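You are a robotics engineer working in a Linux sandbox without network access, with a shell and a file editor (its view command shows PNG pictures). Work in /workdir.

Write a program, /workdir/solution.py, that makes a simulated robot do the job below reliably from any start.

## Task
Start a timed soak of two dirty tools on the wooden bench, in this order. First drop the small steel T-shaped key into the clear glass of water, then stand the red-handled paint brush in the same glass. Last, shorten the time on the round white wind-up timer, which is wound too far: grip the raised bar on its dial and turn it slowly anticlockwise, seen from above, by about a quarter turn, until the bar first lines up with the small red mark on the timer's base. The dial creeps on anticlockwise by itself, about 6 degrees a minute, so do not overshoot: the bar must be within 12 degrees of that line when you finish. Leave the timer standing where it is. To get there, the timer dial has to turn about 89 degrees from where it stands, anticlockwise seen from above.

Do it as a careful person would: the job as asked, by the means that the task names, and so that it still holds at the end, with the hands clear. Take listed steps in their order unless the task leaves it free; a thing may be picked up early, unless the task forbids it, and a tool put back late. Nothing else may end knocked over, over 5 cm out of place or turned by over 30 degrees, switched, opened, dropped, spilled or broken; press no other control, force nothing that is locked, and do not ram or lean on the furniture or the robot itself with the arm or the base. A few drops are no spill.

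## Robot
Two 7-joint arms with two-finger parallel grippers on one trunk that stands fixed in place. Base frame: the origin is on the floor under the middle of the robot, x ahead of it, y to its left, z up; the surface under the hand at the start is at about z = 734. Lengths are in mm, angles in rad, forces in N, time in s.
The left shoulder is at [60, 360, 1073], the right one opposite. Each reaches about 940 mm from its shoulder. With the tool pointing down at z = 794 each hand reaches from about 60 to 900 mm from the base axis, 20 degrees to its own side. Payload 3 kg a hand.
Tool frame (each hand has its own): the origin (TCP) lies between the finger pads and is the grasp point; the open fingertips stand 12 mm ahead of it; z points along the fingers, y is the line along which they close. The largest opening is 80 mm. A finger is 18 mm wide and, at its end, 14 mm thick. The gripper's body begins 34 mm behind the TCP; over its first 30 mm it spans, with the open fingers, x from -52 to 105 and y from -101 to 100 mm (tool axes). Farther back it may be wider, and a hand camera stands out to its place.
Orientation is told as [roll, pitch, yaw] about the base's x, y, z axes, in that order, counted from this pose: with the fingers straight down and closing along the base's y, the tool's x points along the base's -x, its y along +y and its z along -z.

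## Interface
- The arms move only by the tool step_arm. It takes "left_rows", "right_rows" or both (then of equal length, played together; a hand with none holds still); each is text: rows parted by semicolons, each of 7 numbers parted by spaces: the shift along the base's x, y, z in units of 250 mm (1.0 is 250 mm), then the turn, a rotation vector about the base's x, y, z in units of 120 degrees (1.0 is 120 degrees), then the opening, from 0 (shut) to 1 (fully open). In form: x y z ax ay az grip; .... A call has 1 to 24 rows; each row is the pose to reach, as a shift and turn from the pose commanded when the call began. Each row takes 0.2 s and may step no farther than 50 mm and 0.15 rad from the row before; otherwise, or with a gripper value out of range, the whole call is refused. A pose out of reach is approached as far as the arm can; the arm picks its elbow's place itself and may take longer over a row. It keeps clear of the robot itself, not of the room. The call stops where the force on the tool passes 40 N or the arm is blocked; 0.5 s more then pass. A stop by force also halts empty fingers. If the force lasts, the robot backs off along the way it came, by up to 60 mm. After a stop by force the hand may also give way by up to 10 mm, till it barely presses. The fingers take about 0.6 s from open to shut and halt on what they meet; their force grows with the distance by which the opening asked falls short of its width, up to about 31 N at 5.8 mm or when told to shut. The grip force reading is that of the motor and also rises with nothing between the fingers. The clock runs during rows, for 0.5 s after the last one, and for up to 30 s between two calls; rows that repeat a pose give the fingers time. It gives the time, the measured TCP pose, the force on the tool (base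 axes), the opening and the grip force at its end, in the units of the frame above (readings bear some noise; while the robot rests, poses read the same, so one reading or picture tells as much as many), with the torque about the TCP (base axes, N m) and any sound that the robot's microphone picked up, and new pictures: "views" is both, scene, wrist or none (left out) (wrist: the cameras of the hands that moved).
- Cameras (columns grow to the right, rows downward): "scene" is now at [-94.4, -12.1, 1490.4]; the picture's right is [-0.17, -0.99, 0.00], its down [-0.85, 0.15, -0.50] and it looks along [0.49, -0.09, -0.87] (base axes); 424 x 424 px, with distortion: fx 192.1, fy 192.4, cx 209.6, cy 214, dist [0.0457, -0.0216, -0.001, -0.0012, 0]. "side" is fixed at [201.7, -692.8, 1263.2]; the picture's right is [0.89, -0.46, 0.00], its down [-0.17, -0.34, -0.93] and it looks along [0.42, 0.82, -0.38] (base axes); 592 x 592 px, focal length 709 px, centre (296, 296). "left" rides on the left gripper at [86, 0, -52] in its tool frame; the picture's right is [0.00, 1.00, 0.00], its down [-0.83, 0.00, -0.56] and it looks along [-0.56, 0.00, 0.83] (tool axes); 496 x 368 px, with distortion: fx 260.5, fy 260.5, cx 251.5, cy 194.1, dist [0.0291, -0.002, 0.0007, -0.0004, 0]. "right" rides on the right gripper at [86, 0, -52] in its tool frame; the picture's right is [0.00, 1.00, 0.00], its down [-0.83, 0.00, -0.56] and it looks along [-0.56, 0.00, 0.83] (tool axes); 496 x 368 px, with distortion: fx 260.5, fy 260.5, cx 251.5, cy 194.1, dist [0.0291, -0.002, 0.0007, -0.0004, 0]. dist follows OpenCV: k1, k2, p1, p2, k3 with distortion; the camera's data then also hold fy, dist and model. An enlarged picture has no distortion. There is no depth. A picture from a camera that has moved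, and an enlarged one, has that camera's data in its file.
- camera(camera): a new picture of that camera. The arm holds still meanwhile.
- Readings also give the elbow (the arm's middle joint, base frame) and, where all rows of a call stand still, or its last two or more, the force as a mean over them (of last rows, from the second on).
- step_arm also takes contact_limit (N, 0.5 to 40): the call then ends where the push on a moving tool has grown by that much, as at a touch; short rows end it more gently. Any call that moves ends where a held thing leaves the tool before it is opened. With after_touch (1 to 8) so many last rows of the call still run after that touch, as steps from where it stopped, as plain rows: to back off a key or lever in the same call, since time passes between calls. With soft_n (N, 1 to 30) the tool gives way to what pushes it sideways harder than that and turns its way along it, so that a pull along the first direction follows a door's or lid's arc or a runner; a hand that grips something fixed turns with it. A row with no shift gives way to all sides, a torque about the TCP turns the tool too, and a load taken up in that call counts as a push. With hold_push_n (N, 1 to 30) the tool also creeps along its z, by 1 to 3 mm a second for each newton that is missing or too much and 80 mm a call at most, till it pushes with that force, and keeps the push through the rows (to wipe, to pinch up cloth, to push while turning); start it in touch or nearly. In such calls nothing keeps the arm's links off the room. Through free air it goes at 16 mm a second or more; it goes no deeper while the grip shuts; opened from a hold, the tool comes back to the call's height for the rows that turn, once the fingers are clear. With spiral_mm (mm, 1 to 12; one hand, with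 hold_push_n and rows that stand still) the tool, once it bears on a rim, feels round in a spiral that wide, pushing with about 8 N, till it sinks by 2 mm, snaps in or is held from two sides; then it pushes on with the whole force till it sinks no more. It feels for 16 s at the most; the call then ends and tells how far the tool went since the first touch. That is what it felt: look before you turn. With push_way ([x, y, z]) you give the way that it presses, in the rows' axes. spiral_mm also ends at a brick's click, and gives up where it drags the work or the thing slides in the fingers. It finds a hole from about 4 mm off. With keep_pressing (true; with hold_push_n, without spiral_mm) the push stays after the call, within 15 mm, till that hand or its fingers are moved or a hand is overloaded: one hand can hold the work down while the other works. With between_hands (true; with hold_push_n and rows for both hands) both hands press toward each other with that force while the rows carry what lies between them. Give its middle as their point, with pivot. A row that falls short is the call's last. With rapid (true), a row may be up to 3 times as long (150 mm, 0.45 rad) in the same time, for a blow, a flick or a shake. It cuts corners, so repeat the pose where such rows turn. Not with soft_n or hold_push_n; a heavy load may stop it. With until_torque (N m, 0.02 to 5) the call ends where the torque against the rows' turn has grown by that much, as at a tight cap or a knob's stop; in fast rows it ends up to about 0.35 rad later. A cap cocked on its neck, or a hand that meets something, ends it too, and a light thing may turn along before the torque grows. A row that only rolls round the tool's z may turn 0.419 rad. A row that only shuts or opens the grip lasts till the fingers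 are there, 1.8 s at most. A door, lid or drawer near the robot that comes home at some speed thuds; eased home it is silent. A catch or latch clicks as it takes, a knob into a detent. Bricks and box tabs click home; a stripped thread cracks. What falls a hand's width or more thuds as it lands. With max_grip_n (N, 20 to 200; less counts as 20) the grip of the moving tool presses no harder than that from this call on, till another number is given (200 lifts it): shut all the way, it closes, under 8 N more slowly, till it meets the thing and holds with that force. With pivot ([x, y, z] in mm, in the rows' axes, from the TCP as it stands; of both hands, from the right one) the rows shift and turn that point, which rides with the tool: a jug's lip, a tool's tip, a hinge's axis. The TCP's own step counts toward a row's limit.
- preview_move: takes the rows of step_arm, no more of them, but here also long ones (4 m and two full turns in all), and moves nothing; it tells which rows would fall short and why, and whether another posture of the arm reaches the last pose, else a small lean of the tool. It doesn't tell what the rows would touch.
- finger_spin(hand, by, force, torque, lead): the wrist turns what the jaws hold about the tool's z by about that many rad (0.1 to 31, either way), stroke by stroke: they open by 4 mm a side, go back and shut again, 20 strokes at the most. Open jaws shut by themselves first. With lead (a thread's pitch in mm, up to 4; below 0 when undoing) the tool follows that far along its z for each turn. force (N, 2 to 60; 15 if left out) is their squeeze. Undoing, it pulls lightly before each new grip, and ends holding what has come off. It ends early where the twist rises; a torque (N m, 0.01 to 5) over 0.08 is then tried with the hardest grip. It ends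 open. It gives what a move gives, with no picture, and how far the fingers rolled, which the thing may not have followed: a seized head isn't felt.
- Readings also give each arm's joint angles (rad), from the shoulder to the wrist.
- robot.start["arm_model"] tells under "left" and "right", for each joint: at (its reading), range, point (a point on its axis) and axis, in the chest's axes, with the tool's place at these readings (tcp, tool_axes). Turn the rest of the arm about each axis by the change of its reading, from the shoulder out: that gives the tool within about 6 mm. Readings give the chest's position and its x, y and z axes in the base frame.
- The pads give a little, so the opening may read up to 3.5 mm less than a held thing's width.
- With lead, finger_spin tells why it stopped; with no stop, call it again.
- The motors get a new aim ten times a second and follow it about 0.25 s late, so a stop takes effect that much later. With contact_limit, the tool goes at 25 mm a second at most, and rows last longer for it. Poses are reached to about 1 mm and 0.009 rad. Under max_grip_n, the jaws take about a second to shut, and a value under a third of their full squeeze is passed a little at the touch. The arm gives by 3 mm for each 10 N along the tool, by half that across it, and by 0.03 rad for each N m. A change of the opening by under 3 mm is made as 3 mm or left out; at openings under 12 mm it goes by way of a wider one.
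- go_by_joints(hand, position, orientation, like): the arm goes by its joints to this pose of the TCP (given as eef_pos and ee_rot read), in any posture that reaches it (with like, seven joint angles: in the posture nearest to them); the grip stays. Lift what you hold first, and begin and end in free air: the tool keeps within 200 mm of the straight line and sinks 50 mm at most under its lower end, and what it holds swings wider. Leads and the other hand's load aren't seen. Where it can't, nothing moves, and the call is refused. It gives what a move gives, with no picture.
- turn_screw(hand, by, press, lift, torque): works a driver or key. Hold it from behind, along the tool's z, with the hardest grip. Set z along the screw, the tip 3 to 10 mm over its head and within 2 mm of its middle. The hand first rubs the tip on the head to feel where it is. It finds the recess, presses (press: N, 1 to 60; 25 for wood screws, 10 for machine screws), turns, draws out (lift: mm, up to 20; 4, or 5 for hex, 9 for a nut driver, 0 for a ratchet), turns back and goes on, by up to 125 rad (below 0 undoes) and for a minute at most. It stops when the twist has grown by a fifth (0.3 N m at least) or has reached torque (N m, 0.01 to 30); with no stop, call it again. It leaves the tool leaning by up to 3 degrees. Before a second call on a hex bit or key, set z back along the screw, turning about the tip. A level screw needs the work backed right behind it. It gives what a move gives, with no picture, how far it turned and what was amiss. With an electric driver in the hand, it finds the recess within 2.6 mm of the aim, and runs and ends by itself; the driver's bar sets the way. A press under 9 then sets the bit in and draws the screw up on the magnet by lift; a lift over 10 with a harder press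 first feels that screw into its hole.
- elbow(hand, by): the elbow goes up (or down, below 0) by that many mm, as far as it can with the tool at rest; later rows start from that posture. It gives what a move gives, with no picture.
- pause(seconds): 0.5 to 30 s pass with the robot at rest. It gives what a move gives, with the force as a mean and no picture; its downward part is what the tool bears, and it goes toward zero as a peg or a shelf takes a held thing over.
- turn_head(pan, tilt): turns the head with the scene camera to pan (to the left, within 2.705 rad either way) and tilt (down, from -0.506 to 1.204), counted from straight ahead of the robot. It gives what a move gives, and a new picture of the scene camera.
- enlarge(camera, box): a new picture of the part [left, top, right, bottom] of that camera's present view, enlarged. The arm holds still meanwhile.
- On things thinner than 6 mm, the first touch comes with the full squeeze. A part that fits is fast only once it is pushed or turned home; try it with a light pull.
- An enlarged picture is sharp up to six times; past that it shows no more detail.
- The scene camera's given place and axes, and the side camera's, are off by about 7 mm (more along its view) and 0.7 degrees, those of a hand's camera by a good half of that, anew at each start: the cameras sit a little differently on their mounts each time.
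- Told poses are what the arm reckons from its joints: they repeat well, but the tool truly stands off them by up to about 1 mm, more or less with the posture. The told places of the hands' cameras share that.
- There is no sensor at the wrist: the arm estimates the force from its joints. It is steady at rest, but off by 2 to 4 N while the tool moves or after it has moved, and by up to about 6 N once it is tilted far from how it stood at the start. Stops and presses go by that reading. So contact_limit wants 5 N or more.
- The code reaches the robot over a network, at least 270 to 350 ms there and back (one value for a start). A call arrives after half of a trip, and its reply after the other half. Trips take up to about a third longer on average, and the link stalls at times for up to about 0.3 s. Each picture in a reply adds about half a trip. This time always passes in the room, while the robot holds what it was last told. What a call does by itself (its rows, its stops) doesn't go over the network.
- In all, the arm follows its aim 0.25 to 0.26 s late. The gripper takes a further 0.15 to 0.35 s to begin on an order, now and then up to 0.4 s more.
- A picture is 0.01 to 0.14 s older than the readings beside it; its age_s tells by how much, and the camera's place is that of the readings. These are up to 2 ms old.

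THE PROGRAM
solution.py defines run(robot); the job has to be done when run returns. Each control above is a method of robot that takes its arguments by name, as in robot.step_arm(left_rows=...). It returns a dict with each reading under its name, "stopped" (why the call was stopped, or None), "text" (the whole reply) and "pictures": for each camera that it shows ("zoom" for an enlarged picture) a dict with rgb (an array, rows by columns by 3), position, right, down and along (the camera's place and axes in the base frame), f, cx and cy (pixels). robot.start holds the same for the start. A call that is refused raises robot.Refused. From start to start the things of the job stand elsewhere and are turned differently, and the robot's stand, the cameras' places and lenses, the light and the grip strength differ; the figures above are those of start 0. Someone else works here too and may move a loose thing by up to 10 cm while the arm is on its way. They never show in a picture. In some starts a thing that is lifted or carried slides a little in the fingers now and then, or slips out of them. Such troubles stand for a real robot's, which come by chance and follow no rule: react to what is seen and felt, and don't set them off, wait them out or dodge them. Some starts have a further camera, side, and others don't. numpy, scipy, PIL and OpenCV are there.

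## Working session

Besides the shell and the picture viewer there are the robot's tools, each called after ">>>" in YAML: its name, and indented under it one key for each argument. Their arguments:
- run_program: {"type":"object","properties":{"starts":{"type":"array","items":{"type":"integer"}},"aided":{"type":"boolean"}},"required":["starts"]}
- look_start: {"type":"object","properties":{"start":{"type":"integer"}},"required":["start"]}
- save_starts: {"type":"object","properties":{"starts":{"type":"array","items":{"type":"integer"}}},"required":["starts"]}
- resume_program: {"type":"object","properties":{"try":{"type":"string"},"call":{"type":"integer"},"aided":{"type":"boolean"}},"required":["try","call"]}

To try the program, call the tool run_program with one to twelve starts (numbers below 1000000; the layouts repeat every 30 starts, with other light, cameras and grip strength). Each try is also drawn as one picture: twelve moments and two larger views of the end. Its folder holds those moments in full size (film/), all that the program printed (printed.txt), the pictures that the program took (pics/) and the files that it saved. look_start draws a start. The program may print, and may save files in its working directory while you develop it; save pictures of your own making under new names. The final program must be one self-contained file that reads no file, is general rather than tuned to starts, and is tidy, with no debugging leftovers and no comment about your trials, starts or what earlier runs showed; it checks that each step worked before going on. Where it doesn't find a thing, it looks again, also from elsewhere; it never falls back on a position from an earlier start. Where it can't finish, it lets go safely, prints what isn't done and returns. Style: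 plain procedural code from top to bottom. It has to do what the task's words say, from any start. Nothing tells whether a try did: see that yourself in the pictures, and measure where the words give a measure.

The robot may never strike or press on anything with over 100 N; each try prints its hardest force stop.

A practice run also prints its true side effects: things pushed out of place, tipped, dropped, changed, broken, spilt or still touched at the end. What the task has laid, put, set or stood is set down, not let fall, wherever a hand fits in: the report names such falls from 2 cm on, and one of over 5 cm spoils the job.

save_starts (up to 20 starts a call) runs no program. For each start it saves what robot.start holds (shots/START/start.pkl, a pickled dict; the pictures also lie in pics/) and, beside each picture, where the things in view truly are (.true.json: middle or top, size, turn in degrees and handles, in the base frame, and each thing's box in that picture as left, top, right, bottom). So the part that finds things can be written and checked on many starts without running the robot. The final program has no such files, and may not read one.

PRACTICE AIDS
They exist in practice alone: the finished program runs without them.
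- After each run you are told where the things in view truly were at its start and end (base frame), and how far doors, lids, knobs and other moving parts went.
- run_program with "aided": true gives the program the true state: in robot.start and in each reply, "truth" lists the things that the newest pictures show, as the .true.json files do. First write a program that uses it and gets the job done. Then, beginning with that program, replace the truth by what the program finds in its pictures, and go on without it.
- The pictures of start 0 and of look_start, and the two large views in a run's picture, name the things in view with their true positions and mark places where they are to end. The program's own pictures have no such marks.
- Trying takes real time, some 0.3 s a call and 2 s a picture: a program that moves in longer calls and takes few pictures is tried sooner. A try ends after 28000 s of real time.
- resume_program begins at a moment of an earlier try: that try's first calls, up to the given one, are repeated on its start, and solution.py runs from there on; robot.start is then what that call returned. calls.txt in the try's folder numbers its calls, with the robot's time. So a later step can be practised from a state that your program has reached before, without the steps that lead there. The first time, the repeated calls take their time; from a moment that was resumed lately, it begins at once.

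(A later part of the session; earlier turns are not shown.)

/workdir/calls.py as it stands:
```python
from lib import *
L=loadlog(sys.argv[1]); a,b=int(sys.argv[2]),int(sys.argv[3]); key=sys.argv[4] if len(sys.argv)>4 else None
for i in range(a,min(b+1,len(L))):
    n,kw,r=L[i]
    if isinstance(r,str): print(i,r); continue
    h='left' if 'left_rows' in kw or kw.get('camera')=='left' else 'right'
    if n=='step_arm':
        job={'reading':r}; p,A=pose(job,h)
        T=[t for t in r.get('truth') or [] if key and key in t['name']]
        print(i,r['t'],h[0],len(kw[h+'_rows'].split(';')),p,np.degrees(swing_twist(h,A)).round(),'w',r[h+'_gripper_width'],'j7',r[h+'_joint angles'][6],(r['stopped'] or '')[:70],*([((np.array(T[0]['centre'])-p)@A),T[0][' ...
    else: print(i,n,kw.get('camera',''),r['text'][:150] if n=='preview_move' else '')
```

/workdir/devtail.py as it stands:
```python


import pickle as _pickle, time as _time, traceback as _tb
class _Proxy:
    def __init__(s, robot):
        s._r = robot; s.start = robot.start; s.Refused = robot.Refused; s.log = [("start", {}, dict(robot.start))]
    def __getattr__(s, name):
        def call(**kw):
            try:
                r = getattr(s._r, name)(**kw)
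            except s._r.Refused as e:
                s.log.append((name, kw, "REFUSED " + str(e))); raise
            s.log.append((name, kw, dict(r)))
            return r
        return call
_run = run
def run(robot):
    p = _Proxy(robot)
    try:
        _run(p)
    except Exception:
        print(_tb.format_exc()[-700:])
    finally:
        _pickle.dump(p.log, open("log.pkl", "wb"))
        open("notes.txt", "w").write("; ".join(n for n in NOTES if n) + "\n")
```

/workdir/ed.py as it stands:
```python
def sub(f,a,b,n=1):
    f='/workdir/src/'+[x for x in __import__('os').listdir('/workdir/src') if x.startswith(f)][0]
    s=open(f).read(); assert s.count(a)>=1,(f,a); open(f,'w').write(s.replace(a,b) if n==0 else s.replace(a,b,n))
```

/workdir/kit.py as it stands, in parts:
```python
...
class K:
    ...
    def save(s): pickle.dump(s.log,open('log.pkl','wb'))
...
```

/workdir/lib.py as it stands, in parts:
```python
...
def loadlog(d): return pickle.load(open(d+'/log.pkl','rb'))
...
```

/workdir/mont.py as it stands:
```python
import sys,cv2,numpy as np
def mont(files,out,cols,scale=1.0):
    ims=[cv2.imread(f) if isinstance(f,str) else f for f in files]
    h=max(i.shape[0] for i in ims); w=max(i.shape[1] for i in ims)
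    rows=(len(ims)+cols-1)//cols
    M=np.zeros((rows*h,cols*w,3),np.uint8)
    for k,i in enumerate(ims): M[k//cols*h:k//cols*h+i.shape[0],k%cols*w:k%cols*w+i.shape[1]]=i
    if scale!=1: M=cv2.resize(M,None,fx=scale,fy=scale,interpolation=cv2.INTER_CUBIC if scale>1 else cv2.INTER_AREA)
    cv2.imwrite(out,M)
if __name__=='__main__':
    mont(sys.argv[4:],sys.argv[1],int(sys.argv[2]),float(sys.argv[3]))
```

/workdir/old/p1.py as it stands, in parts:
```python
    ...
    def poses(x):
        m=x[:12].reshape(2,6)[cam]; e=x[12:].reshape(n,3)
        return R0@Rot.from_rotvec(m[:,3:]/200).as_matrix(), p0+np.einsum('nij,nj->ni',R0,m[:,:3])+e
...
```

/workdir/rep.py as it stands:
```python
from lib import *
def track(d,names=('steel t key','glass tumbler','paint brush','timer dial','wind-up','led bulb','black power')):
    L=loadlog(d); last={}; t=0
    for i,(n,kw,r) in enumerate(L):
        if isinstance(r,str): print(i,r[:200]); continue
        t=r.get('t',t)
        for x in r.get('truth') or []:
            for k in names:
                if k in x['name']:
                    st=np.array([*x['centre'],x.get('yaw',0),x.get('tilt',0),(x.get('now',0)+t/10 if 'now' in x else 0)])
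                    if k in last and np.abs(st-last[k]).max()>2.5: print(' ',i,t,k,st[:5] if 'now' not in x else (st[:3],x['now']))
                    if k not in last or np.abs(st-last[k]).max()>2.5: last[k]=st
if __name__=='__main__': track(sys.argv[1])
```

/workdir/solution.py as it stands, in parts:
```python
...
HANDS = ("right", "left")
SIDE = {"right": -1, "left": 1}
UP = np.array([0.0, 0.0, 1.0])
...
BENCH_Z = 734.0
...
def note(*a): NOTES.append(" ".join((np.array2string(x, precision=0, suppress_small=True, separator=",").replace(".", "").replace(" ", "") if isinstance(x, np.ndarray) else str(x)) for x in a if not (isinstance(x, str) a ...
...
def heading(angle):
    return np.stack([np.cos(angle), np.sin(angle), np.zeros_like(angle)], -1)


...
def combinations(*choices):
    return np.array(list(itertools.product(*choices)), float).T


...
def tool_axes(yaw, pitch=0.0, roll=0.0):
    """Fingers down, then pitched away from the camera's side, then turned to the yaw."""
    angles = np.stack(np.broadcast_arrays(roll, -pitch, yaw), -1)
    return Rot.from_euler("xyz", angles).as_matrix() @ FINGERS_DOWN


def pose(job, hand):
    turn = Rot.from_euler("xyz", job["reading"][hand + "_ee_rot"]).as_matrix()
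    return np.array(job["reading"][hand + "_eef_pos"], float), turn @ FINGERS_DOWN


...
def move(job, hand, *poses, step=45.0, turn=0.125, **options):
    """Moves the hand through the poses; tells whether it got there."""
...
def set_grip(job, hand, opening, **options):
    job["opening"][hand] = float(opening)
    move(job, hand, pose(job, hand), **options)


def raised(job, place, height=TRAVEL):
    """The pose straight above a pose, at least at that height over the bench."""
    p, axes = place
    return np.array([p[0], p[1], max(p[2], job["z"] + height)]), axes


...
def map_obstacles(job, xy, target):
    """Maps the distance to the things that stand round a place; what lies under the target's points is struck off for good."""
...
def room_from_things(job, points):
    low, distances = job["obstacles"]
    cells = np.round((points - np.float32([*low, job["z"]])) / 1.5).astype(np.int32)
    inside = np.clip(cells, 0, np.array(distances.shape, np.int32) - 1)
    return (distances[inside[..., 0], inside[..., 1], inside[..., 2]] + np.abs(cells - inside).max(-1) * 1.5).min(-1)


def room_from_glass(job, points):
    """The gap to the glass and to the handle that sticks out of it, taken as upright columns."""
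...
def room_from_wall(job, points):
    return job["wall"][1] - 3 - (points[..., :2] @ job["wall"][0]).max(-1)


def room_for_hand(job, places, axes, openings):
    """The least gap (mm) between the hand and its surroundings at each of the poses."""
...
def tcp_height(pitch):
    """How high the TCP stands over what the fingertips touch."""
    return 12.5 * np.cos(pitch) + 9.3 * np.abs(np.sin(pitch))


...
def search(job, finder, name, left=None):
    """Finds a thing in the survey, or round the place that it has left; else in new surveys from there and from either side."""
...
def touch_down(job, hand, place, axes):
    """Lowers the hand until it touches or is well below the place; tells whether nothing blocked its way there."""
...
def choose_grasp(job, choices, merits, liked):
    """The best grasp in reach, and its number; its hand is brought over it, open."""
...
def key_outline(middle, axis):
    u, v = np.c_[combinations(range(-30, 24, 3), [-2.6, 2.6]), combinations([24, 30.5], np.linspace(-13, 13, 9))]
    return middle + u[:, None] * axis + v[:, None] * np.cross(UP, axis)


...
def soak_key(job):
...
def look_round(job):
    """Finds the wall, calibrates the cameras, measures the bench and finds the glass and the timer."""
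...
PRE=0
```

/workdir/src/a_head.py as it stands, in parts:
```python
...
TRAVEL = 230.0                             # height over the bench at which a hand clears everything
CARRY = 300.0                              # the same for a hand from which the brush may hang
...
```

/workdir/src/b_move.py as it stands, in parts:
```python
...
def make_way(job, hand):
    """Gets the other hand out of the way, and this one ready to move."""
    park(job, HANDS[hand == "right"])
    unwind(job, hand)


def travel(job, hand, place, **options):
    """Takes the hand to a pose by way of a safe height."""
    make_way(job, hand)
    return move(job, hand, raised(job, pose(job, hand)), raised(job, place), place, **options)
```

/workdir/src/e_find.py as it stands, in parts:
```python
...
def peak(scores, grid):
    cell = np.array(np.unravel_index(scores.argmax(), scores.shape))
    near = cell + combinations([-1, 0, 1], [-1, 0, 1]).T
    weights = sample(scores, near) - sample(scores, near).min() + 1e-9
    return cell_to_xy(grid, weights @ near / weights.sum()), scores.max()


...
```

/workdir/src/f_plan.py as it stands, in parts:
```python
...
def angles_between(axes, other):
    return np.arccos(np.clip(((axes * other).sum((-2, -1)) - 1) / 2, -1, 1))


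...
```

```bash
cd /workdir && python3 - <<'E'
from ed import sub
sub('g','''def take_key(job, middle, axis, check):''','''def key_outline(middle, axis):
    u, v = np.c_[combinations(range(-30, 24, 3), [-2.6, 2.6]), combinations([24, 30.5], np.linspace(-13, 13, 9))]
    return middle + u[:, None] * axis + v[:, None] * np.cross(UP, axis)


def drag_key(job, middle, axis):
    """Draws a key that lies too cramped for a grip to a freer place, under the tips of the shut fingers."""
    ways = 45 * heading(np.radians(np.arange(0, 360, 15)))
    swept = (key_outline(middle, axis) + np.linspace(0.4 * ways, ways, 5, axis=1)[:, :, None]).reshape(len(ways), -1, 3)
    freedom = np.min([room_from_glass(job, swept), room_from_wall(job, swept) - 30,
                      (swept[..., :2] @ job["wall"][0]).min(1) - job["front"]], 0)
    way = ways[np.argmax(np.minimum(freedom, 80) + 4 * np.minimum(room_from_things(job, swept), 12))]
    yaw, pitch = np.radians(combinations(range(0, 360, 10), range(-45, 46, 9)))
    axes, shut = tool_axes(yaw, pitch), np.zeros(len(yaw))
    starts = middle + 22 * axis + 2 * UP - 12.5 * axes[..., 2] + 9 * np.sign(axes[:, 2:, 0]) * axes[..., 0]
    room = np.min([room_for_hand(job, starts + share * way, axes, shut) for share in (0, 0.5, 1)], 0)
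    choices = {"start": starts, "place": starts + way, "axes": axes, "opening": shut}
    note("\\nDRAG", way)  # DEV
    choices.update(yaw=yaw, pitch=pitch, room=room)  # DEV
    (hand, start, _, axes, _), _ = choose_grasp(job, choices, np.minimum(room, 10) - 7 * pitch ** 2, {})
    set_grip(job, hand, 0)
    move(job, hand, (np.r_[start[:2], pose(job, hand)[0][2]], axes))
    if touch_down(job, hand, start, axes):
        move(job, hand, (pose(job, hand)[0] + way, axes), step=4, hold_push_n=6, push_way=[0, 0, -1])
    move(job, hand, raised(job, pose(job, hand), 140), step=20)
    job["blocked"] = []


def take_key(job, middle, axis, check):''')
sub('g','''    map_obstacles(job, middle[:2], middle + np.arange(-30, 31)[:, None] * axis)
    u, v = np.c_[combinations(range(-30, 24, 3), [-2.6, 2.6]), combinations([24, 30.5], np.linspace(-13, 13, 9))]
    outline = middle + u[:, None] * axis + v[:, None] * np.cross(UP, axis)
    by_shank''','''    outline = key_outline(middle, axis)
    by_shank''')
sub('g','''    merits = ((1 + len(job["blocked"])) * np.minimum(choices["room"], 8) - 0.1 * np.abs(choices["along"] - 4)
              - (12 * choices["skew"] ** 2 + 7 * choices["pitch"] ** 2))
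''','''    merits = ((1 + len(job["blocked"])) * np.minimum(choices["room"], 8) - 12 * choices["skew"] ** 2
              - 7 * choices["pitch"] ** 2 - np.interp(choices["along"], [-11, -8, 4, 10], [3.5, 1.2, 0, 0.6]))
''')
sub('g','''    for attempt in range(8):
        middle, axis = search(job, find_key_anywhere, "key", middle)''','''    for attempt in range(10):
        middle, axis = search(job, find_key_anywhere, "key", middle)''')
sub('g','''        held = take_key(job, middle, axis, attempt == 0)
''','''        map_obstacles(job, middle[:2], middle + np.arange(-30, 31)[:, None] * axis)
        if len(job["blocked"]) >= 3:
            drag_key(job, middle, axis)
            continue
        held = take_key(job, middle, axis, attempt == 0)
''')
sub('g','''        if not rode_over:
            break
''','''        if not rode_over:
            job["blocked"].append((start, axes))
            break
''')
sub('g','''for k in ("along", "skew", "pitch", "yaw", "opening", "room")))''','''for k in ("along", "skew", "pitch", "yaw", "opening", "room") if k in choices))''')
E
cat > x11.py <<'E'
def run(robot):
    job = {"robot": robot, "reading": robot.start, "z": BENCH_Z, "hand": "right", "opening": dict.fromkeys(HANDS, 80.0),
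           "posture": {hand: [0.1, 0, 0.07, 1.9, 0, 1.2, 0.2] for hand in HANDS},
           "mount": dict.fromkeys(HANDS, np.zeros(6)), "gain": {}, "lens": {}, "grasp": None, "load": np.zeros((0, 3)), "handle": [], "blocked": []}
    job["reading"]=robot.pause(seconds=0.5)
    for h in HANDS: move(job,h,(np.array([600,280*SIDE[h],1120.]),tool_axes(0.)))
    job["reading"]["pictures"]={h:robot.camera(camera=h)["pictures"][h] for h in HANDS}
    look_round(job)
    job["blocked"]=[(np.zeros(3),np.eye(3))]*PRE
    soak_key(job)
E
(cat src/*.py x11.py devtail.py; echo "PRE=0") > solution.py; python3 -c "import solution"; python3 - <<'E'
import os; os.chdir('/workdir')
from lib import *
for p in (-0.5,0,0.5):
    A=tool_axes(np.array([0.3]),np.array([p])); off=-12.5*A[...,2]+9*np.sign(A[:,2:,0])*A[...,0]
    print(off, tcp_height(p))
E
```

```text
[[-1.8 -0.6 15.3]] 15.428439532648746
[[-0.  -0.  12.5]] 12.5
[[ 1.8  0.6 15.3]] 15.428439532648746
```

>>> resume_program:
  try: "032_start1030"
  call: 103
  aided: true

```text
start 1030: the program ran to its end; ended at 453 s after 119 calls; force stops 0; side effects: none; picture: runs/038_start1030/film.png
truly, at the start (base frame, mm): small steel t key middle [727.0, -11.0, 738.0], turned 80.0 degrees; glass tumbler middle [641.0, -43.0, 780.0], turned 26.0 degrees; medium red paint brush middle [691.0, 116.0, 741.0], turned 31.0 degrees; timer dial middle [767.0, -113.0, 763.0], turned to 268.8 degrees (shut 0.0, open 330.0); black and red screwdriver middle [711.0, -382.0, 749.0], turned -53.0 degrees; junction box lid middle [632.0, -459.0, 758.0], turned -134.0 degrees; white junction box middle [629.0, -455.0, 745.0], turned -134.0 degrees; brown capacitor middle [740.0, -215.0, 757.0], turned -64.0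 degrees; black keyboard middle [746.0, -271.0, 745.0], turned -63.0 degrees; keyboard power slider middle [726.0, -195.0, 751.0], slid to 0.0 (shut 0.0, open 5.0); brown capacitor middle [749.0, -211.0, 757.0], turned -63.0 degrees; black webbing strap middle [667.0, 261.0, 743.0], its own corners [[664.0, 134.0, 735.0], [656.0, 294.0, 747.0], [637.0, 318.0, 741.0], [634.0, 141.0, 735.0]], 88% lying open; pale grey light switch middle [677.0, 298.0, 740.0], turned -73.0 degrees; green aaa battery middle [761.0, -200.0, 747.0], turned -63.0 degrees; grey aaa battery middle [741.0, -161.0, 747.0], turned -63.0 degrees; carriage guide rod middle [841.0, -295.0, 752.0], slid to 0.0 (shut 0.0, open 26.0)
truly, at the end (base frame, mm): small steel t key middle [642.0, -45.0, 750.0], turned 106.0 degrees; glass tumbler middle [641.0, -43.0, 780.0], turned 26.0 degrees; medium red paint brush middle [691.0, 116.0, 741.0], turned 31.0 degrees; timer dial middle [769.0, -116.0, 763.0], turned to 223.6 degrees (shut 0.0, open 330.0); black power adapter middle [701.0, 61.0, 749.0], turned 176.0 degrees; keyboard battery spring middle [730.0, -139.0, 746.0], slid to 2.6 (shut 0.0, open 6.0); grey aaa battery middle [741.0, -161.0, 747.0], turned -63.0 degrees; round wind-up timer middle [769.0, -116.0, 747.0], turned -63.0 degrees; keyboard power slider middle [726.0, -195.0, 751.0], slid to 0.0 (shut 0.0, open 5.0); brown capacitor middle [740.0, -215.0, 757.0], turned -64.0 degrees; brown capacitor middle [749.0, -211.0, 757.0], turned -63.0 degrees; green aaa battery middle [761.0, -200.0, 747.0], turned -63.0 degrees; big led bulb middle [770.0, 115.0, 766.0], turned -76.0 degrees; black keyboard middle [746.0, -271.0, 745.0], turned -63.0 degrees; black aerial middle [620.0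, 450.0, 740.0], turned -90.0 degrees; grey battery cover middle [840.0, 83.0, 741.0], turned -133.0 degrees
truly, parts that move: timer dial turns from 0 (shut) to 330 (open) degrees: 268.8 at the start, 223.6 to 268.8 on the way, 223.6 at the end; keyboard power slider slides from 0 (shut) to 5 (open) mm: 0 at the start, 0 to 0 on the way, 0 at the end; carriage guide rod slides from 0 (shut) to 26 (open) mm: 0 at the start, 0 to 0 on the way, 0 at the end; clear case lid turns from 0 (shut) to 150 (open) degrees: -0 at the start, -0 to -0 on the way, -0 at the end; keyboard battery spring slides from 0 (shut) to 6 (open) mm: 2.6 at the start, 2.6 to 2.6 on the way, 2.6 at the end
```

```bash
cd /workdir && d=$(ls -d runs/*_start1030 | tail -1); cat $d/notes.txt; python3 rep.py $d | cut -c1-100
```

```text
KEY t274 [717,-86,739] [0.82]; r m-5 s65; a4 s40 p18 y120 o30 r1; seen [0,0] [0.71]; touch 2.2; w 0.0 F22 up0.1; EMPTY; G [-0,0] [0.67]; 
KEY t317 [714,-87,739] [0.84]; r m-4 s74; a10 s30 p18 y112 o25 r-0; touch 2.4; w 0.0 F21 up-0.1; EMPTY; G [0,0] [0.73]; 
KEY t348 [711,-89,739] [0.85]; r m0 s85; a10 s20 p18 y104 o18 r1; touch 1.6; w 0.0 F22 up0.5; EMPTY; G [0,-0] [0.72]; 
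KEY t380 [713,-89,739] [0.82]; 
DRAG [0,45,0]; r m-0 s15; p-18 y340 o0 r0; touch 0.2; G [0,0] [0.7]; 
KEY t417 [714,-49,739] [0.83]; r m-2 s15; a-11 s10 p9 y-167 o18 r2; touch -0.7; w 5.9 F28 up0.0; glass [-0,-0] [0.61]; drop [0,0,-35] r26; rim [1,-0] [0.73]; in [-2,-2] [0.81]
  39 300.9 steel t key [716. -87. 738.  82.   0.]
  57 333.7 steel t key [713. -89. 738.  84.   0.]
  75 365.2 steel t key [714. -89. 738.  93.   0.]
  76 366.6 timer dial (array([ 769., -116.,  763.]), 232.2)
  76 366.6 wind-up [ 769. -116.  747.  -63.    0.]
  92 402.2 steel t key [716. -49. 738.  93.   0.]
  107 433.7 steel t key [713. -49. 738.  92.   0.]
  108 435.3 steel t key [717. -51. 738. 103.   0.]
  109 437.4 steel t key [717. -52. 769. 103.   0.]
  110 439.1 steel t key [716. -52. 865. 103.   0.]
  111 441.3 steel t key [606. -79. 898. 102.  13.]
  113 444.0 steel t key [638. -43. 849. 103.  36.]
  114 445.6 steel t key [639. -43. 830. 102.  36.]
  116 447.5 steel t key [642. -45. 750. 106.   0.]
```

```bash
cd /workdir && cat > x12.py <<'E'
_soak=soak_key
def soak_key(job):
    job["blocked"]=[(np.zeros(3),np.eye(3))]*3
    _soak(job)
E
cat src/*.py x12.py devtail.py > solution.py; python3 -c "import solution"
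```

```text
(no output)
```

>>> run_program:
  starts: [205,48,194]
  aided: true

```text
start 205: the program ran to its end; ended at 272 s after 133 calls; force stops 0; side effects: none; picture: runs/039_start205/film.png
truly, at the start (base frame, mm): small steel t key middle [667.0, -11.0, 738.0], turned 90.0 degrees; glass tumbler middle [595.0, -8.0, 780.0], turned -90.0 degrees; medium red paint brush middle [641.0, 116.0, 741.0], turned 31.0 degrees; timer dial middle [717.0, -113.0, 763.0], turned to 268.9 degrees (shut 0.0, open 330.0); black and red screwdriver middle [661.0, -382.0, 749.0], turned -53.0 degrees; brown capacitor middle [690.0, -215.0, 757.0], turned -64.0 degrees; keyboard power slider middle [676.0, -195.0, 751.0], slid to 0.0 (shut 0.0, open 5.0); black webbing strap middle [617.0, 261.0, 743.0], its own corners [[614.0, 134.0, 735.0], [606.0, 294.0, 747.0], [587.0, 318.0, 741.0], [584.0, 141.0, 735.0]], 88% lying open; brown capacitor middle [699.0, -211.0, 757.0], turned -63.0 degrees; black keyboard middle [696.0, -271.0, 745.0], turned -63.0 degrees; junction box lid middle [582.0, -459.0, 758.0], turned -134.0 degrees; pale grey light switch middle [627.0, 298.0, 740.0], turned -73.0 degrees; green aaa battery middle [711.0, -200.0, 747.0], turned -63.0 degrees; grey aaa battery middle [691.0, -161.0, 747.0], turned -63.0 degrees; white junction box middle [579.0, -455.0, 745.0], turned -134.0 degrees; black aerial middle [570.0, 450.0, 740.0], turned -90.0 degrees
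truly, at the end (base frame, mm): small steel t key middle [594.0, -9.0, 750.0], turned 33.0 degrees; glass tumbler middle [595.0, -8.0, 780.0], turned -90.0 degrees; medium red paint brush middle [577.0, 20.0, 829.0], turned -57.0 degrees; timer dial middle [717.0, -112.0, 763.0], turned to 183.5 degrees (shut 0.0, open 330.0); junction box lid middle [582.0, -459.0, 758.0], turned -134.0 degrees; white junction box middle [579.0, -455.0, 745.0], turned -134.0 degrees; black aerial middle [570.0, 450.0, 740.0], turned -90.0 degrees; black and red screwdriver middle [661.0, -382.0, 749.0], turned -53.0 degrees; blue plastic clip middle [599.0, -598.0, 744.0], turned -90.0 degrees; white card insert middle [630.0, 610.0, 763.0], turned -167.0 degrees; pale grey light switch middle [627.0, 298.0, 740.0], turned -73.0 degrees; black webbing strap middle [617.0, 262.0, 743.0], its own corners [[614.0, 134.0, 735.0], [606.0, 295.0, 747.0], [587.0, 318.0, 741.0], [584.0, 141.0, 735.0]], 88% lying open; black trim bar middle [688.0, 557.0, 741.0], turned -159.0 degrees; round yellow sticker middle [746.0, 470.0, 762.0], its own corners [[735.0, 481.0, 762.0], [735.0, 459.0, 762.0], [761.0, 459.0, 762.0], [761.0, 481.0, 762.0]], 100% lying open; clear case lid middle [752.0, -500.0, 760.0], turned to -0.0 degrees (shut 0.0, open 150.0); small black speaker middle [744.0, -494.0, 746.0], turned 174.0 degrees
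truly, parts that move: timer dial turns from 0 (shut) to 330 (open) degrees: 268.9 at the start, 183.5 to 268.9 on the way, 183.5 at the end; keyboard power slider slides from 0 (shut) to 5 (open) mm: 0 at the start, 0 to 0 on the way, 0 at the end; clear case lid turns from 0 (shut) to 150 (open) degrees: -0 at the start, -0 to -0 on the way, -0 at the end; keyboard battery spring slides from 0 (shut) to 6 (open) mm: 2.6 at the start, 2.6 to 2.6 on the way, 2.6 at the end; carriage guide rod slides from 0 (shut) to 26 (open) mm: 0 at the start, 0 to 0 on the way, 0 at the end

start 48: the program ran to its end; ended at 287 s after 142 calls; force stops 2, the hardest at 40 N; side effects: none; picture: runs/039_start48/film.png
truly, at the start (base frame, mm): small steel t key middle [822.0, -1.0, 738.0], turned -19.0 degrees; glass tumbler middle [645.0, -8.0, 780.0], turned -90.0 degrees; medium red paint brush middle [691.0, 117.0, 741.0], turned 31.0 degrees; timer dial middle [767.0, -113.0, 763.0], turned to 268.9 degrees (shut 0.0, open 330.0); black webbing strap middle [666.0, 262.0, 743.0], its own corners [[664.0, 135.0, 735.0], [656.0, 295.0, 747.0], [637.0, 318.0, 741.0], [634.0, 142.0, 735.0]], 88% lying open; pale grey light switch middle [677.0, 298.0, 740.0], turned -73.0 degrees; black power adapter middle [701.0, 61.0, 749.0], turned 176.0 degrees; big led bulb middle [770.0, 115.0, 766.0], turned -76.0 degrees; keyboard power slider middle [726.0, -195.0, 751.0], slid to 0.0 (shut 0.0, open 5.0); black aerial middle [620.0, 450.0, 740.0], turned -90.0 degrees; brown capacitor middle [740.0, -215.0, 757.0], turned -64.0 degrees; blue bottle opener middle [796.0, 257.0, 736.0], turned -150.0 degrees; brown capacitor middle [749.0, -210.0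, 757.0], turned -63.0 degrees; grey aaa battery middle [741.0, -161.0, 747.0], turned -63.0 degrees; black and red screwdriver middle [711.0, -382.0, 749.0], turned -53.0 degrees; green aaa battery middle [761.0, -200.0, 747.0], turned -63.0 degrees
truly, at the end (base frame, mm): small steel t key middle [644.0, -7.0, 750.0], turned -24.0 degrees; glass tumbler middle [645.0, -8.0, 780.0], turned -90.0 degrees; medium red paint brush middle [624.0, 22.0, 833.0], turned -55.0 degrees; timer dial middle [767.0, -112.0, 763.0], turned to 182.4 degrees (shut 0.0, open 330.0); junction box lid middle [632.0, -459.0, 758.0], turned -134.0 degrees; black aerial middle [620.0, 450.0, 740.0], turned -90.0 degrees; white junction box middle [629.0, -455.0, 745.0], turned -134.0 degrees; black and red screwdriver middle [711.0, -382.0, 749.0], turned -53.0 degrees; blue plastic clip middle [649.0, -598.0, 744.0], turned -90.0 degrees; white card insert middle [680.0, 610.0, 763.0], turned -167.0 degrees; pale grey light switch middle [677.0, 298.0, 740.0], turned -73.0 degrees; black trim bar middle [738.0, 557.0, 741.0], turned -159.0 degrees; black webbing strap middle [666.0, 262.0, 743.0], its own corners [[664.0, 135.0, 735.0], [656.0, 295.0, 747.0], [637.0, 318.0, 741.0], [634.0, 142.0, 735.0]], 88% lying open; round yellow sticker middle [796.0, 470.0, 762.0], its own corners [[785.0, 481.0, 762.0], [785.0, 459.0, 762.0], [811.0, 459.0, 762.0], [811.0, 481.0, 762.0]], 100% lying open; clear case lid middle [802.0, -500.0, 760.0], turned to -0.0 degrees (shut 0.0, open 150.0); small black speaker middle [794.0, -494.0, 746.0], turned 174.0 degrees
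truly, parts that move: timer dial turns from 0 (shut) to 330 (open) degrees: 268.9 at the start, 182.4 to 268.9 on the way, 182.4 at the end; keyboard power slider slides from 0 (shut) to 5 (open) mm: 0 at the start, 0 to 0 on the way, 0 at the end; clear case lid turns from 0 (shut) to 150 (open) degrees: -0 at the start, -0 to -0 on the way, -0 at the end; keyboard battery spring slides from 0 (shut) to 6 (open) mm: 2.6 at the start, 2.6 to 2.6 on the way, 2.6 at the end; carriage guide rod slides from 0 (shut) to 26 (open) mm: 0 at the start, 0 to 0 on the way, 0 at the end

start 194: the program ran to its end; ended at 237 s after 115 calls; force stops 0; side effects: none; picture: runs/039_start194/film.png
truly, at the start (base frame, mm): small steel t key middle [619.0, -85.0, 738.0], turned 10.0 degrees; glass tumbler middle [595.0, -8.0, 780.0], turned -90.0 degrees; medium red paint brush middle [641.0, 116.0, 741.0], turned 31.0 degrees; timer dial middle [717.0, -113.0, 763.0], turned to 268.8 degrees (shut 0.0, open 330.0); black and red screwdriver middle [661.0, -382.0, 749.0], turned -53.0 degrees; brown capacitor middle [690.0, -215.0, 757.0], turned -64.0 degrees; black keyboard middle [696.0, -271.0, 745.0], turned -63.0 degrees; junction box lid middle [582.0, -459.0, 758.0], turned -134.0 degrees; brown capacitor middle [699.0, -211.0, 757.0], turned -63.0 degrees; keyboard power slider middle [676.0, -195.0, 751.0], slid to 0.0 (shut 0.0, open 5.0); green aaa battery middle [711.0, -200.0, 747.0], turned -63.0 degrees; white junction box middle [579.0, -455.0, 745.0], turned -134.0 degrees; black webbing strap middle [617.0, 261.0, 743.0], its own corners [[614.0, 134.0, 735.0], [606.0, 294.0, 747.0], [587.0, 318.0, 741.0], [584.0, 141.0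, 735.0]], 88% lying open; carriage guide rod middle [791.0, -295.0, 752.0], slid to 0.0 (shut 0.0, open 26.0); grey aaa battery middle [691.0, -161.0, 747.0], turned -63.0 degrees; pale grey light switch middle [627.0, 298.0, 740.0], turned -73.0 degrees
truly, at the end (base frame, mm): small steel t key middle [594.0, -10.0, 750.0], turned 10.0 degrees; glass tumbler middle [595.0, -8.0, 780.0], turned -90.0 degrees; medium red paint brush middle [573.0, 21.0, 832.0], turned -53.0 degrees; timer dial middle [717.0, -111.0, 763.0], turned to 182.8 degrees (shut 0.0, open 330.0); junction box lid middle [582.0, -459.0, 758.0], turned -134.0 degrees; black aerial middle [570.0, 450.0, 740.0], turned -90.0 degrees; white junction box middle [579.0, -455.0, 745.0], turned -134.0 degrees; black and red screwdriver middle [661.0, -382.0, 749.0], turned -53.0 degrees; blue plastic clip middle [599.0, -598.0, 744.0], turned -90.0 degrees; white card insert middle [630.0, 610.0, 763.0], turned -167.0 degrees; pale grey light switch middle [627.0, 298.0, 740.0], turned -73.0 degrees; black trim bar middle [688.0, 557.0, 741.0], turned -159.0 degrees; black webbing strap middle [617.0, 261.0, 743.0], its own corners [[614.0, 134.0, 735.0], [606.0, 294.0, 747.0], [587.0, 318.0, 741.0], [584.0, 141.0, 735.0]], 88% lying open; round yellow sticker middle [746.0, 470.0, 762.0], its own corners [[735.0, 481.0, 762.0], [735.0, 459.0, 762.0], [761.0, 459.0, 762.0], [761.0, 481.0, 762.0]], 100% lying open; clear case lid middle [752.0, -500.0, 760.0], turned to -0.0 degrees (shut 0.0, open 150.0); small black speaker middle [744.0, -494.0, 746.0], turned 174.0 degrees
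truly, parts that move: timer dial turns from 0 (shut) to 330 (open) degrees: 268.8 at the start, 182.8 to 268.8 on the way, 182.8 at the end; keyboard power slider slides from 0 (shut) to 5 (open) mm: 0 at the start, 0 to 0 on the way, 0 at the end; carriage guide rod slides from 0 (shut) to 26 (open) mm: 0 at the start, 0 to 0 on the way, 0 at the end; clear case lid turns from 0 (shut) to 150 (open) degrees: -0 at the start, -0 to -0 on the way, -0 at the end; keyboard battery spring slides from 0 (shut) to 6 (open) mm: 2.6 at the start, 2.6 to 2.6 on the way, 2.6 at the end
```

```bash
cd /workdir && for s in 205 48 194; do d=$(ls -d runs/*_start$s | tail -1); echo == $d; cat $d/notes.txt | cut -c1-230; python3 rep.py $d | grep -v brush | grep -v timer | cut -c1-70 | head -6; done
```

```text
== runs/039_start205

KEY t46 [667,-11,739] [0.82]; 
DRAG [45,0,0]; near True; l m2 s40; p-27 y60 o0 r3; touch 0.6; G [-0,-0] [0.72]; 
KEY t94 [708,-12,739] [0.86]; l m3 s39; a4 s-30 p-18 y59 o28 r6; touch -0.2; w 4.8 F30 up0.5; EMPTY; G [-0,-1] [0.67]; 
KEY t124 [696,-29,739] [0.86]; l m7 s34; a4 s-20 p9 y221 o24 r8; touch -0.2; w 4.8 F30 up0.0; glass [-0,2] [0.64]; drop [0,-30,0] r34; rim [-1,-1] [0.6]; in [-2,-1] [0.85]; 
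BRUSH t160 [557,65,741] [0.76]; r m7 s56; a27 s24 p-15 y55 o36 r4; seen 3.2 [0.94]; touch -0.3; w 17.6 F30 up-0.2; glass [1,-0] [0.59]; lean 120 n0; watch 170; watch 120; held [-10,2,1] [0.85]; rim [0,-1] [0.71]; low 1 none; held 
DIAL t237 [718,-113] [52,117]; r m29 s91; q0 p0 sh1.0 r13; touch -0.6; w 4.8; T 0.14 F [2.7, 0.4, 28.0] z-1.8; 
DIAL t268 [718,-112] [115,119]
  36 81.3 steel t key [709. -12. 738.  89.   0.]
  52 110.1 steel t key [707. -10. 738.  59.   0.]
  53 111.9 steel t key [705. -13. 743.  60.   8.]
  54 112.6 steel t key [697. -29. 738.  60.   0.]
  70 145.0 steel t key [696. -28. 738.  41.   0.]
  71 146.8 steel t key [696. -28. 768.  41.   0.]
== runs/039_start48

KEY t48 [821,0,739] [0.86]; 
DRAG [-45,0,0]; near True; r m1 s22; p18 y20 o0 r2; touch 56.1 none; G [0,-1] [0.28]; 
KEY t91 [821,-0,739] [0.85]; l m2 s8; a-8 s-20 p-18 y141 o24 r5; touch -1.1; w 0.0 F27 up0.0; EMPTY; G [1,0] [0.62]; 
KEY t127 [729,-21,739] [0.83]; r m11 s11; a10 s0 p9 y160 o18 r6; touch -0.8; w 4.8 F35 up0.0; glass [-2,0] [0.47]; drop [0,-30,0] r38; rim [55,54] [0.48]; glass [0,0] [0.51]; drop [0,-30,0] r38; rim [55,55] [0.49]; glass [0,-0] [0
BRUSH t181 [608,66,741] [0.69]; r m8 s14; a30 s20 p-15 y51 o31 r3; seen 2.8 [0.95]; touch -0.9; w 18.1 F35 up-0.2; glass [1,0] [0.64]; lean 120 n0; watch 170; watch 120; held [-3,6,-10] [0.88]; rim [-0,-1] [0.68]; low 9; low 8; he
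DIAL t252 [767,-112] [54,117]; r m29 s45; q0 p0 sh1.0 r13; touch -1.4; w 4.6; T 0.09 F [-1.9, 3.1, 31.5] z-2.6; 
DIAL t284 [767,-111] [115,118]
  48 110.6 steel t key [729. -23. 738. -19.   0.]
  68 151.5 steel t key [729. -23. 768. -20.   0.]
  69 153.1 steel t key [729. -23. 865. -20.   3.]
  70 155.1 steel t key [610.   4. 898. -20.  11.]
  72 157.3 steel t key [645.  -8. 861. -20.  36.]
  73 159.4 steel t key [645. -10. 830. -20.  37.]
== runs/039_start194

KEY t47 [619,-83,738] [0.81]; 
DRAG [-23,-39,0]; near True; r m5 s73; p-27 y290 o0 r7; touch 0.9; G [0,0] [0.65]; 
KEY t95 [596,-122,738] [0.8]; r m5 s233; a-8 s20 p9 y30 o24 r7; touch 0.1; w 4.9 F30 up0.0; glass [0,0] [0.6]; drop [0,-30,0] r37; rim [0,0] [0.73]; in [-0,1] [0.84]; 
BRUSH t129 [556,65,740] [0.76]; r m6 s57; a27 s24 p-15 y55 o34 r3; seen 3.5 [0.95]; touch 0.1; w 17.7 F30 up-0.6; glass [-0,-0] [0.6]; lean 120 n0; watch 170; watch 120; held [-5,6,0] [0.84]; rim [-0,0] [0.74]; low 11; low 9; held
DIAL t199 [717,-113] [48,117]; r m29 s92; q0 p0 sh1.0 r14; touch -0.4; w 4.8; T -0.03 F [0.0, -0.6, 30.8] z-1.9; 
DIAL t232 [717,-111] [115,118]
  36 83.4 steel t key [ 598. -122.  738.   10.    0.]
  52 112.9 steel t key [ 597. -118.  738.   30.    0.]
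  53 114.8 steel t key [ 597. -118.  768.   30.    1.]
  54 116.5 steel t key [ 598. -118.  864.   30.    1.]
  55 118.4 steel t key [629.  10. 898.  30.  13.]
  57 120.7 steel t key [597.  -7. 860.  30.  39.]
```

```bash
cd /workdir && d=runs/039_start48; python3 calls.py $d 26 38 | cut -c1-220; sed -n 5p $d/notes.txt; python3 rep.py $d | grep -v "t key" | head -5; python3 - <<'E'
from lib import *
L=loadlog('runs/039_start48')
for i,(n,kw,r) in enumerate(L):
    if not isinstance(r,str) and r.get('stopped') and 'force' in r['stopped'] and i<40: print(i,r['stopped'],r['right_contact_force'],r['right_torque'],r['right_joint angles'],r['right_elbow'])
ims=[(i,list(r['pictures'].values())[0]['rgb']) for i,(n,kw,r) in enumerate(L) if n=='camera' and 68<i<95]
print([i for i,_ in ims])
from PIL import Image
Image.fromarray(np.hstack([im for _,im in ims[1:6:2]])).save('view/rim48.png')
E
```

```text
26 camera right 
27 preview_move  right hand would fall short: row 6, 7 (row 6: joint 7 at its end (1 is at the shoulder); short by 12.0 mm and 2.618 rad; another posture of the arm re
28 63.0 r 22 [814.7 -10.3 965.7] [  7. -16.  77.] w 80.0 j7 -0.813 
29 64.5 r 9 [819.7  -6.7 968.3] [  7. -17.  66.] w 80.0 j7 -0.635 stopped in row 4 (right hand): the force on the tool passed its limit 
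30 preview_move  every row is in reach
31 66.2 r 11 [822.8  -5.3 969.1] [  7. -18.  61.] w 80.0 j7 -0.543 stopped in row 4 (right hand): the force on the tool passed its limit 
32 67.9 r 1 [822.9  -5.3 968.6] [  7. -18.  61.] w 0.0 j7 -0.538 
33 70.0 r 6 [845.   -5.2 969.2] [  6. -17.  20.] w 0.0 j7 0.103 
34 77.3 r 22 [844.5  -6.3 812. ] [  6. -17.  20.] w 0.0 j7 0.094 
35 79.1 r 4 [844.7  -6.7 874.4] [  6. -17.  20.] w 0.0 j7 0.087 
36 82.0 r 7 [722.5  45.9 966.1] [ 2. -5. 20.] w 79.6 j7 0.222 
37 camera right 
38 camera right 
KEY t127 [729,-21,739] [0.83]; r m11 s11; a10 s0 p9 y160 o18 r6; touch -0.8; w 4.8 F35 up0.0; glass [-2,0] [0.47]; drop [0,-30,0] r38; rim [55,54] [0.48]; glass [0,0] [0.51]; drop [0,-30,0] r38; rim [55,55] [0.49]; glass [0,-0] [0.5]; drop [0,-30,0] r38; rim [-0,0] [0.5]; in [-2,2] [0.82]; 
  96 200.5 black power [704.  61. 749. 176.   0.]
  97 201.8 black power [709.  62. 749. 175.   0.]
  98 203.3 paint brush [675. 140. 746.  54.   4.]
  99 205.2 paint brush [675. 140. 777.  54.   5.]
  100 208.2 paint brush [ 675.  140. 1034.   54.    5.]
29 stopped in row 4 (right hand): the force on the tool passed its limit at 40 N (the readings are from after the stop); the commanded pose is now the measured one [-4.5, 0.2, 0.7] [-0.2, -0.22, -0.34] [0.33, 0.922, 0.185, 1.031, -0.206, 0.874, -0.635] [339.8, -248.0, 1199.0]
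31 stopped in row 4 (right hand): the force on the tool passed its limit at 40 N (the readings are from after the stop); the commanded pose is now the measured one [-1.7, -0.6, 1.0] [0.03, 0.07, -0.12] [0.342, 0.937, 0.169, 1.002, -0.19, 0.885, -0.543] [341.1, -245.0, 1195.1]
[71, 74, 77, 80, 83, 86, 93]
```

View /workdir/view/rim48.png

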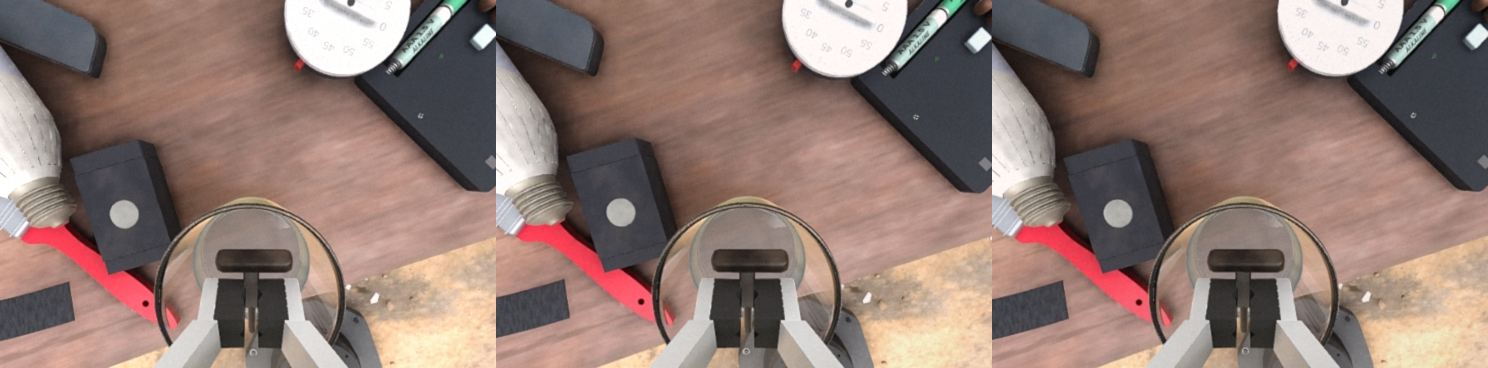

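```bash
cd /workdir && python3 - <<'E'
from ed import sub
sub('e','''    xy, score = peak(np.sort(scores, 0)[sectors].mean(0), grid)
''','''    xy, score = peak(np.pad(np.sort(scores, 0)[sectors].mean(0)[35:-35, 35:-35], 35), grid)
''')
sub('b','''def unwind(job, hand):''','''def off_wall(job, p, gap):
    return p - np.r_[job["wall"][0], 0] * max(0.0, gap - room_from_wall(job, p[None]))


def way_over(job, hand, place, height=TRAVEL):
    """The poses that lead at a safe height to straight above a pose; the hand turns where it clears the wall."""
    ends = [raised(job, pose(job, hand), height), raised(job, place, height)]
    turning = angles_between(ends[0][1], ends[1][1]) > 0.2
    detour = [(off_wall(job, p, 130), axes) for p, axes in ends if turning and room_from_wall(job, p[None]) < 130]
    return ends[0], *detour, ends[1]


def unwind(job, hand):''')
sub('b','''        move(job, hand, raised(job, (p, axes)), (rest, tool_axes(twist)))''','''        move(job, hand, *way_over(job, hand, (rest, tool_axes(twist))))''')
sub('b','''def travel(job, hand, place, **options):
    """Takes the hand to a pose by way of a safe height."""
    make_way(job, hand)
    return move(job, hand, raised(job, pose(job, hand)), raised(job, place), place, **options)''','''def travel(job, hand, place):
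    make_way(job, hand)
    move(job, hand, *way_over(job, hand, place), place)''')
sub('g','''move(job, hand, raised(job, pose(job, hand), height), (p, axes), step=35)''','''move(job, hand, *way_over(job, hand, (p, axes), height), step=35)''')
sub('g','''move(job, hand, raised(job, pose(job, hand), CARRY), raised(job, (place, axes), CARRY), step=25, turn=0.1)''','''move(job, hand, *way_over(job, hand, (place, axes), CARRY), step=25, turn=0.1)''')
sub('g','''        spot = poses[0][0] - np.r_[job["wall"][0], 0] * max(0.0, 215 - room_from_wall(job, poses[0][0][None]))
''','''        spot = off_wall(job, poses[0][0], 215)
''')
E
grep -n "travel(" src/*.py; grep -n "find_glass" src/*.py | cut -c1-150
```

```text
src/b_move.py:113:def travel(job, hand, place):
src/d_bench.py:59:            travel(job, hand, (np.r_[centre, job["z"] + TRAVEL] - back * heading(yaw), tool_axes(yaw, np.radians(pitch))))
src/f_plan.py:112:            travel(job, hand, route(number)[0])
src/g_steps.py:92:    travel(job, hand, raised(job, (starts[n], axes[n]), 130))
src/g_steps.py:496:    travel(job, hand, raised(job, (place, axes), 130))
src/e_find.py:20:def find_glass(job, views, grid, sectors=slice(1, 6)):
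src/g_steps.py:36:            glass = find_glass(job, views, grid)
src/g_steps.py:52:        found = find_glass(job, views, make_grid(job["glass"] - 170, job["glass"] + 170, 1.0))
src/g_steps.py:62:    found = find_glass(job, [view], make_grid(job["glass"] - 70, job["glass"] + 70, 1.0), slice(5, 8))
src/z_run.py:17:    job["glass"] = search(job, find_glass, "glass")
```

```bash
cd /workdir && cat src/*.py x12.py devtail.py > solution.py; python3 -c "import solution"
```

```text
(no output)
```

>>> run_program:
  starts: [48]
  aided: true

```text
start 48: the program ran to its end; ended at 231 s after 111 calls; force stops 0; side effects: none; picture: runs/040_start48/film.png
truly, at the start (base frame, mm): small steel t key middle [822.0, -1.0, 738.0], turned -19.0 degrees; glass tumbler middle [645.0, -8.0, 780.0], turned -90.0 degrees; medium red paint brush middle [691.0, 117.0, 741.0], turned 31.0 degrees; timer dial middle [767.0, -113.0, 763.0], turned to 268.9 degrees (shut 0.0, open 330.0); black webbing strap middle [666.0, 262.0, 743.0], its own corners [[664.0, 135.0, 735.0], [656.0, 295.0, 747.0], [637.0, 318.0, 741.0], [634.0, 142.0, 735.0]], 88% lying open; pale grey light switch middle [677.0, 298.0, 740.0], turned -73.0 degrees; black power adapter middle [701.0, 61.0, 749.0], turned 176.0 degrees; big led bulb middle [770.0, 115.0, 766.0], turned -76.0 degrees; keyboard power slider middle [726.0, -195.0, 751.0], slid to 0.0 (shut 0.0, open 5.0); black aerial middle [620.0, 450.0, 740.0], turned -90.0 degrees; brown capacitor middle [740.0, -215.0, 757.0], turned -64.0 degrees; blue bottle opener middle [796.0, 257.0, 736.0], turned -150.0 degrees; brown capacitor middle [749.0, -210.0, 757.0], turned -63.0 degrees; grey aaa battery middle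 [741.0, -161.0, 747.0], turned -63.0 degrees; black and red screwdriver middle [711.0, -382.0, 749.0], turned -53.0 degrees; green aaa battery middle [761.0, -200.0, 747.0], turned -63.0 degrees
truly, at the end (base frame, mm): small steel t key middle [644.0, -7.0, 750.0], turned -45.0 degrees; glass tumbler middle [645.0, -8.0, 780.0], turned -90.0 degrees; medium red paint brush middle [621.0, 19.0, 832.0], turned -47.0 degrees; timer dial middle [766.0, -112.0, 763.0], turned to 182.4 degrees (shut 0.0, open 330.0); junction box lid middle [632.0, -459.0, 758.0], turned -134.0 degrees; black aerial middle [620.0, 450.0, 740.0], turned -90.0 degrees; white junction box middle [629.0, -455.0, 745.0], turned -134.0 degrees; black and red screwdriver middle [711.0, -382.0, 749.0], turned -53.0 degrees; blue plastic clip middle [649.0, -598.0, 744.0], turned -90.0 degrees; white card insert middle [680.0, 610.0, 763.0], turned -167.0 degrees; pale grey light switch middle [677.0, 298.0, 740.0], turned -73.0 degrees; black trim bar middle [738.0, 557.0, 741.0], turned -159.0 degrees; black webbing strap middle [666.0, 262.0, 743.0], its own corners [[664.0, 135.0, 735.0], [656.0, 295.0, 747.0], [637.0, 318.0, 741.0], [634.0, 142.0, 735.0]], 88% lying open; round yellow sticker middle [796.0, 470.0, 762.0], its own corners [[785.0, 481.0, 762.0], [785.0, 459.0, 762.0], [811.0, 459.0, 762.0], [811.0, 481.0, 762.0]], 100% lying open; clear case lid middle [802.0, -500.0, 760.0], turned to -0.0 degrees (shut 0.0, open 150.0); small black speaker middle [794.0, -494.0, 746.0], turned 174.0 degrees
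truly, parts that move: timer dial turns from 0 (shut) to 330 (open) degrees: 268.9 at the start, 182.4 to 268.9 on the way, 182.4 at the end; keyboard power slider slides from 0 (shut) to 5 (open) mm: 0 at the start, 0 to 0 on the way, 0 at the end; clear case lid turns from 0 (shut) to 150 (open) degrees: -0 at the start, -0 to -0 on the way, -0 at the end; keyboard battery spring slides from 0 (shut) to 6 (open) mm: 2.6 at the start, 2.6 to 2.6 on the way, 2.6 at the end; carriage guide rod slides from 0 (shut) to 26 (open) mm: 0 at the start, 0 to 0 on the way, 0 at the end; perfume bottle sprayer slides from 0 (shut) to 2 (open) mm: -0 at the start, -0 to -0 on the way, -0 at the end
```

```bash
cd /workdir && d=$(ls -d runs/*_start48 | tail -1); cat $d/notes.txt | cut -c1-230; python3 rep.py $d | grep -v brush | grep -v timer | cut -c1-70 | head -4
```

```text
KEY t49 [821,0,739] [0.86]; 
DRAG [-45,0,0]; near True; r m1 s22; p18 y20 o0 r2; touch 44.2 none; G [-1,0] [0.31]; 
KEY t87 [771,-21,739] [0.87]; r m9 s19; a4 s0 p-9 y159 o18 r8; touch -0.7; w 4.8 F35 up0.0; glass [1,-0] [0.5]; drop [-15,-45,0] r25; rim [-1,1] [0.77]; in [-2,2] [0.84]; 
BRUSH t121 [608,66,741] [0.69]; r m8 s14; a30 s20 p-15 y52 o31 r3; seen 2.6 [0.95]; touch -0.8; w 18.1 F35 up-0.5; glass [0,1] [0.65]; lean 120 n0; watch 170; watch 120; held [-11,-0,-10] [0.86]; rim [-0,-1] [0.67]; low 6; held [2
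DIAL t193 [767,-112] [48,117]; r m29 s45; q0 p0 sh1.0 r12; touch -1.1; w 4.6; T 0.1 F [3.7, 3.1, 28.7] z-2.5; 
DIAL t227 [766,-111] [114,117]
  34 74.7 steel t key [771. -22. 738. -22.   0.]
  50 106.4 steel t key [771. -23. 768. -21.   0.]
  51 108.0 steel t key [772. -23. 865. -21.   0.]
  52 110.2 steel t key [610.   5. 901. -21.   5.]
```

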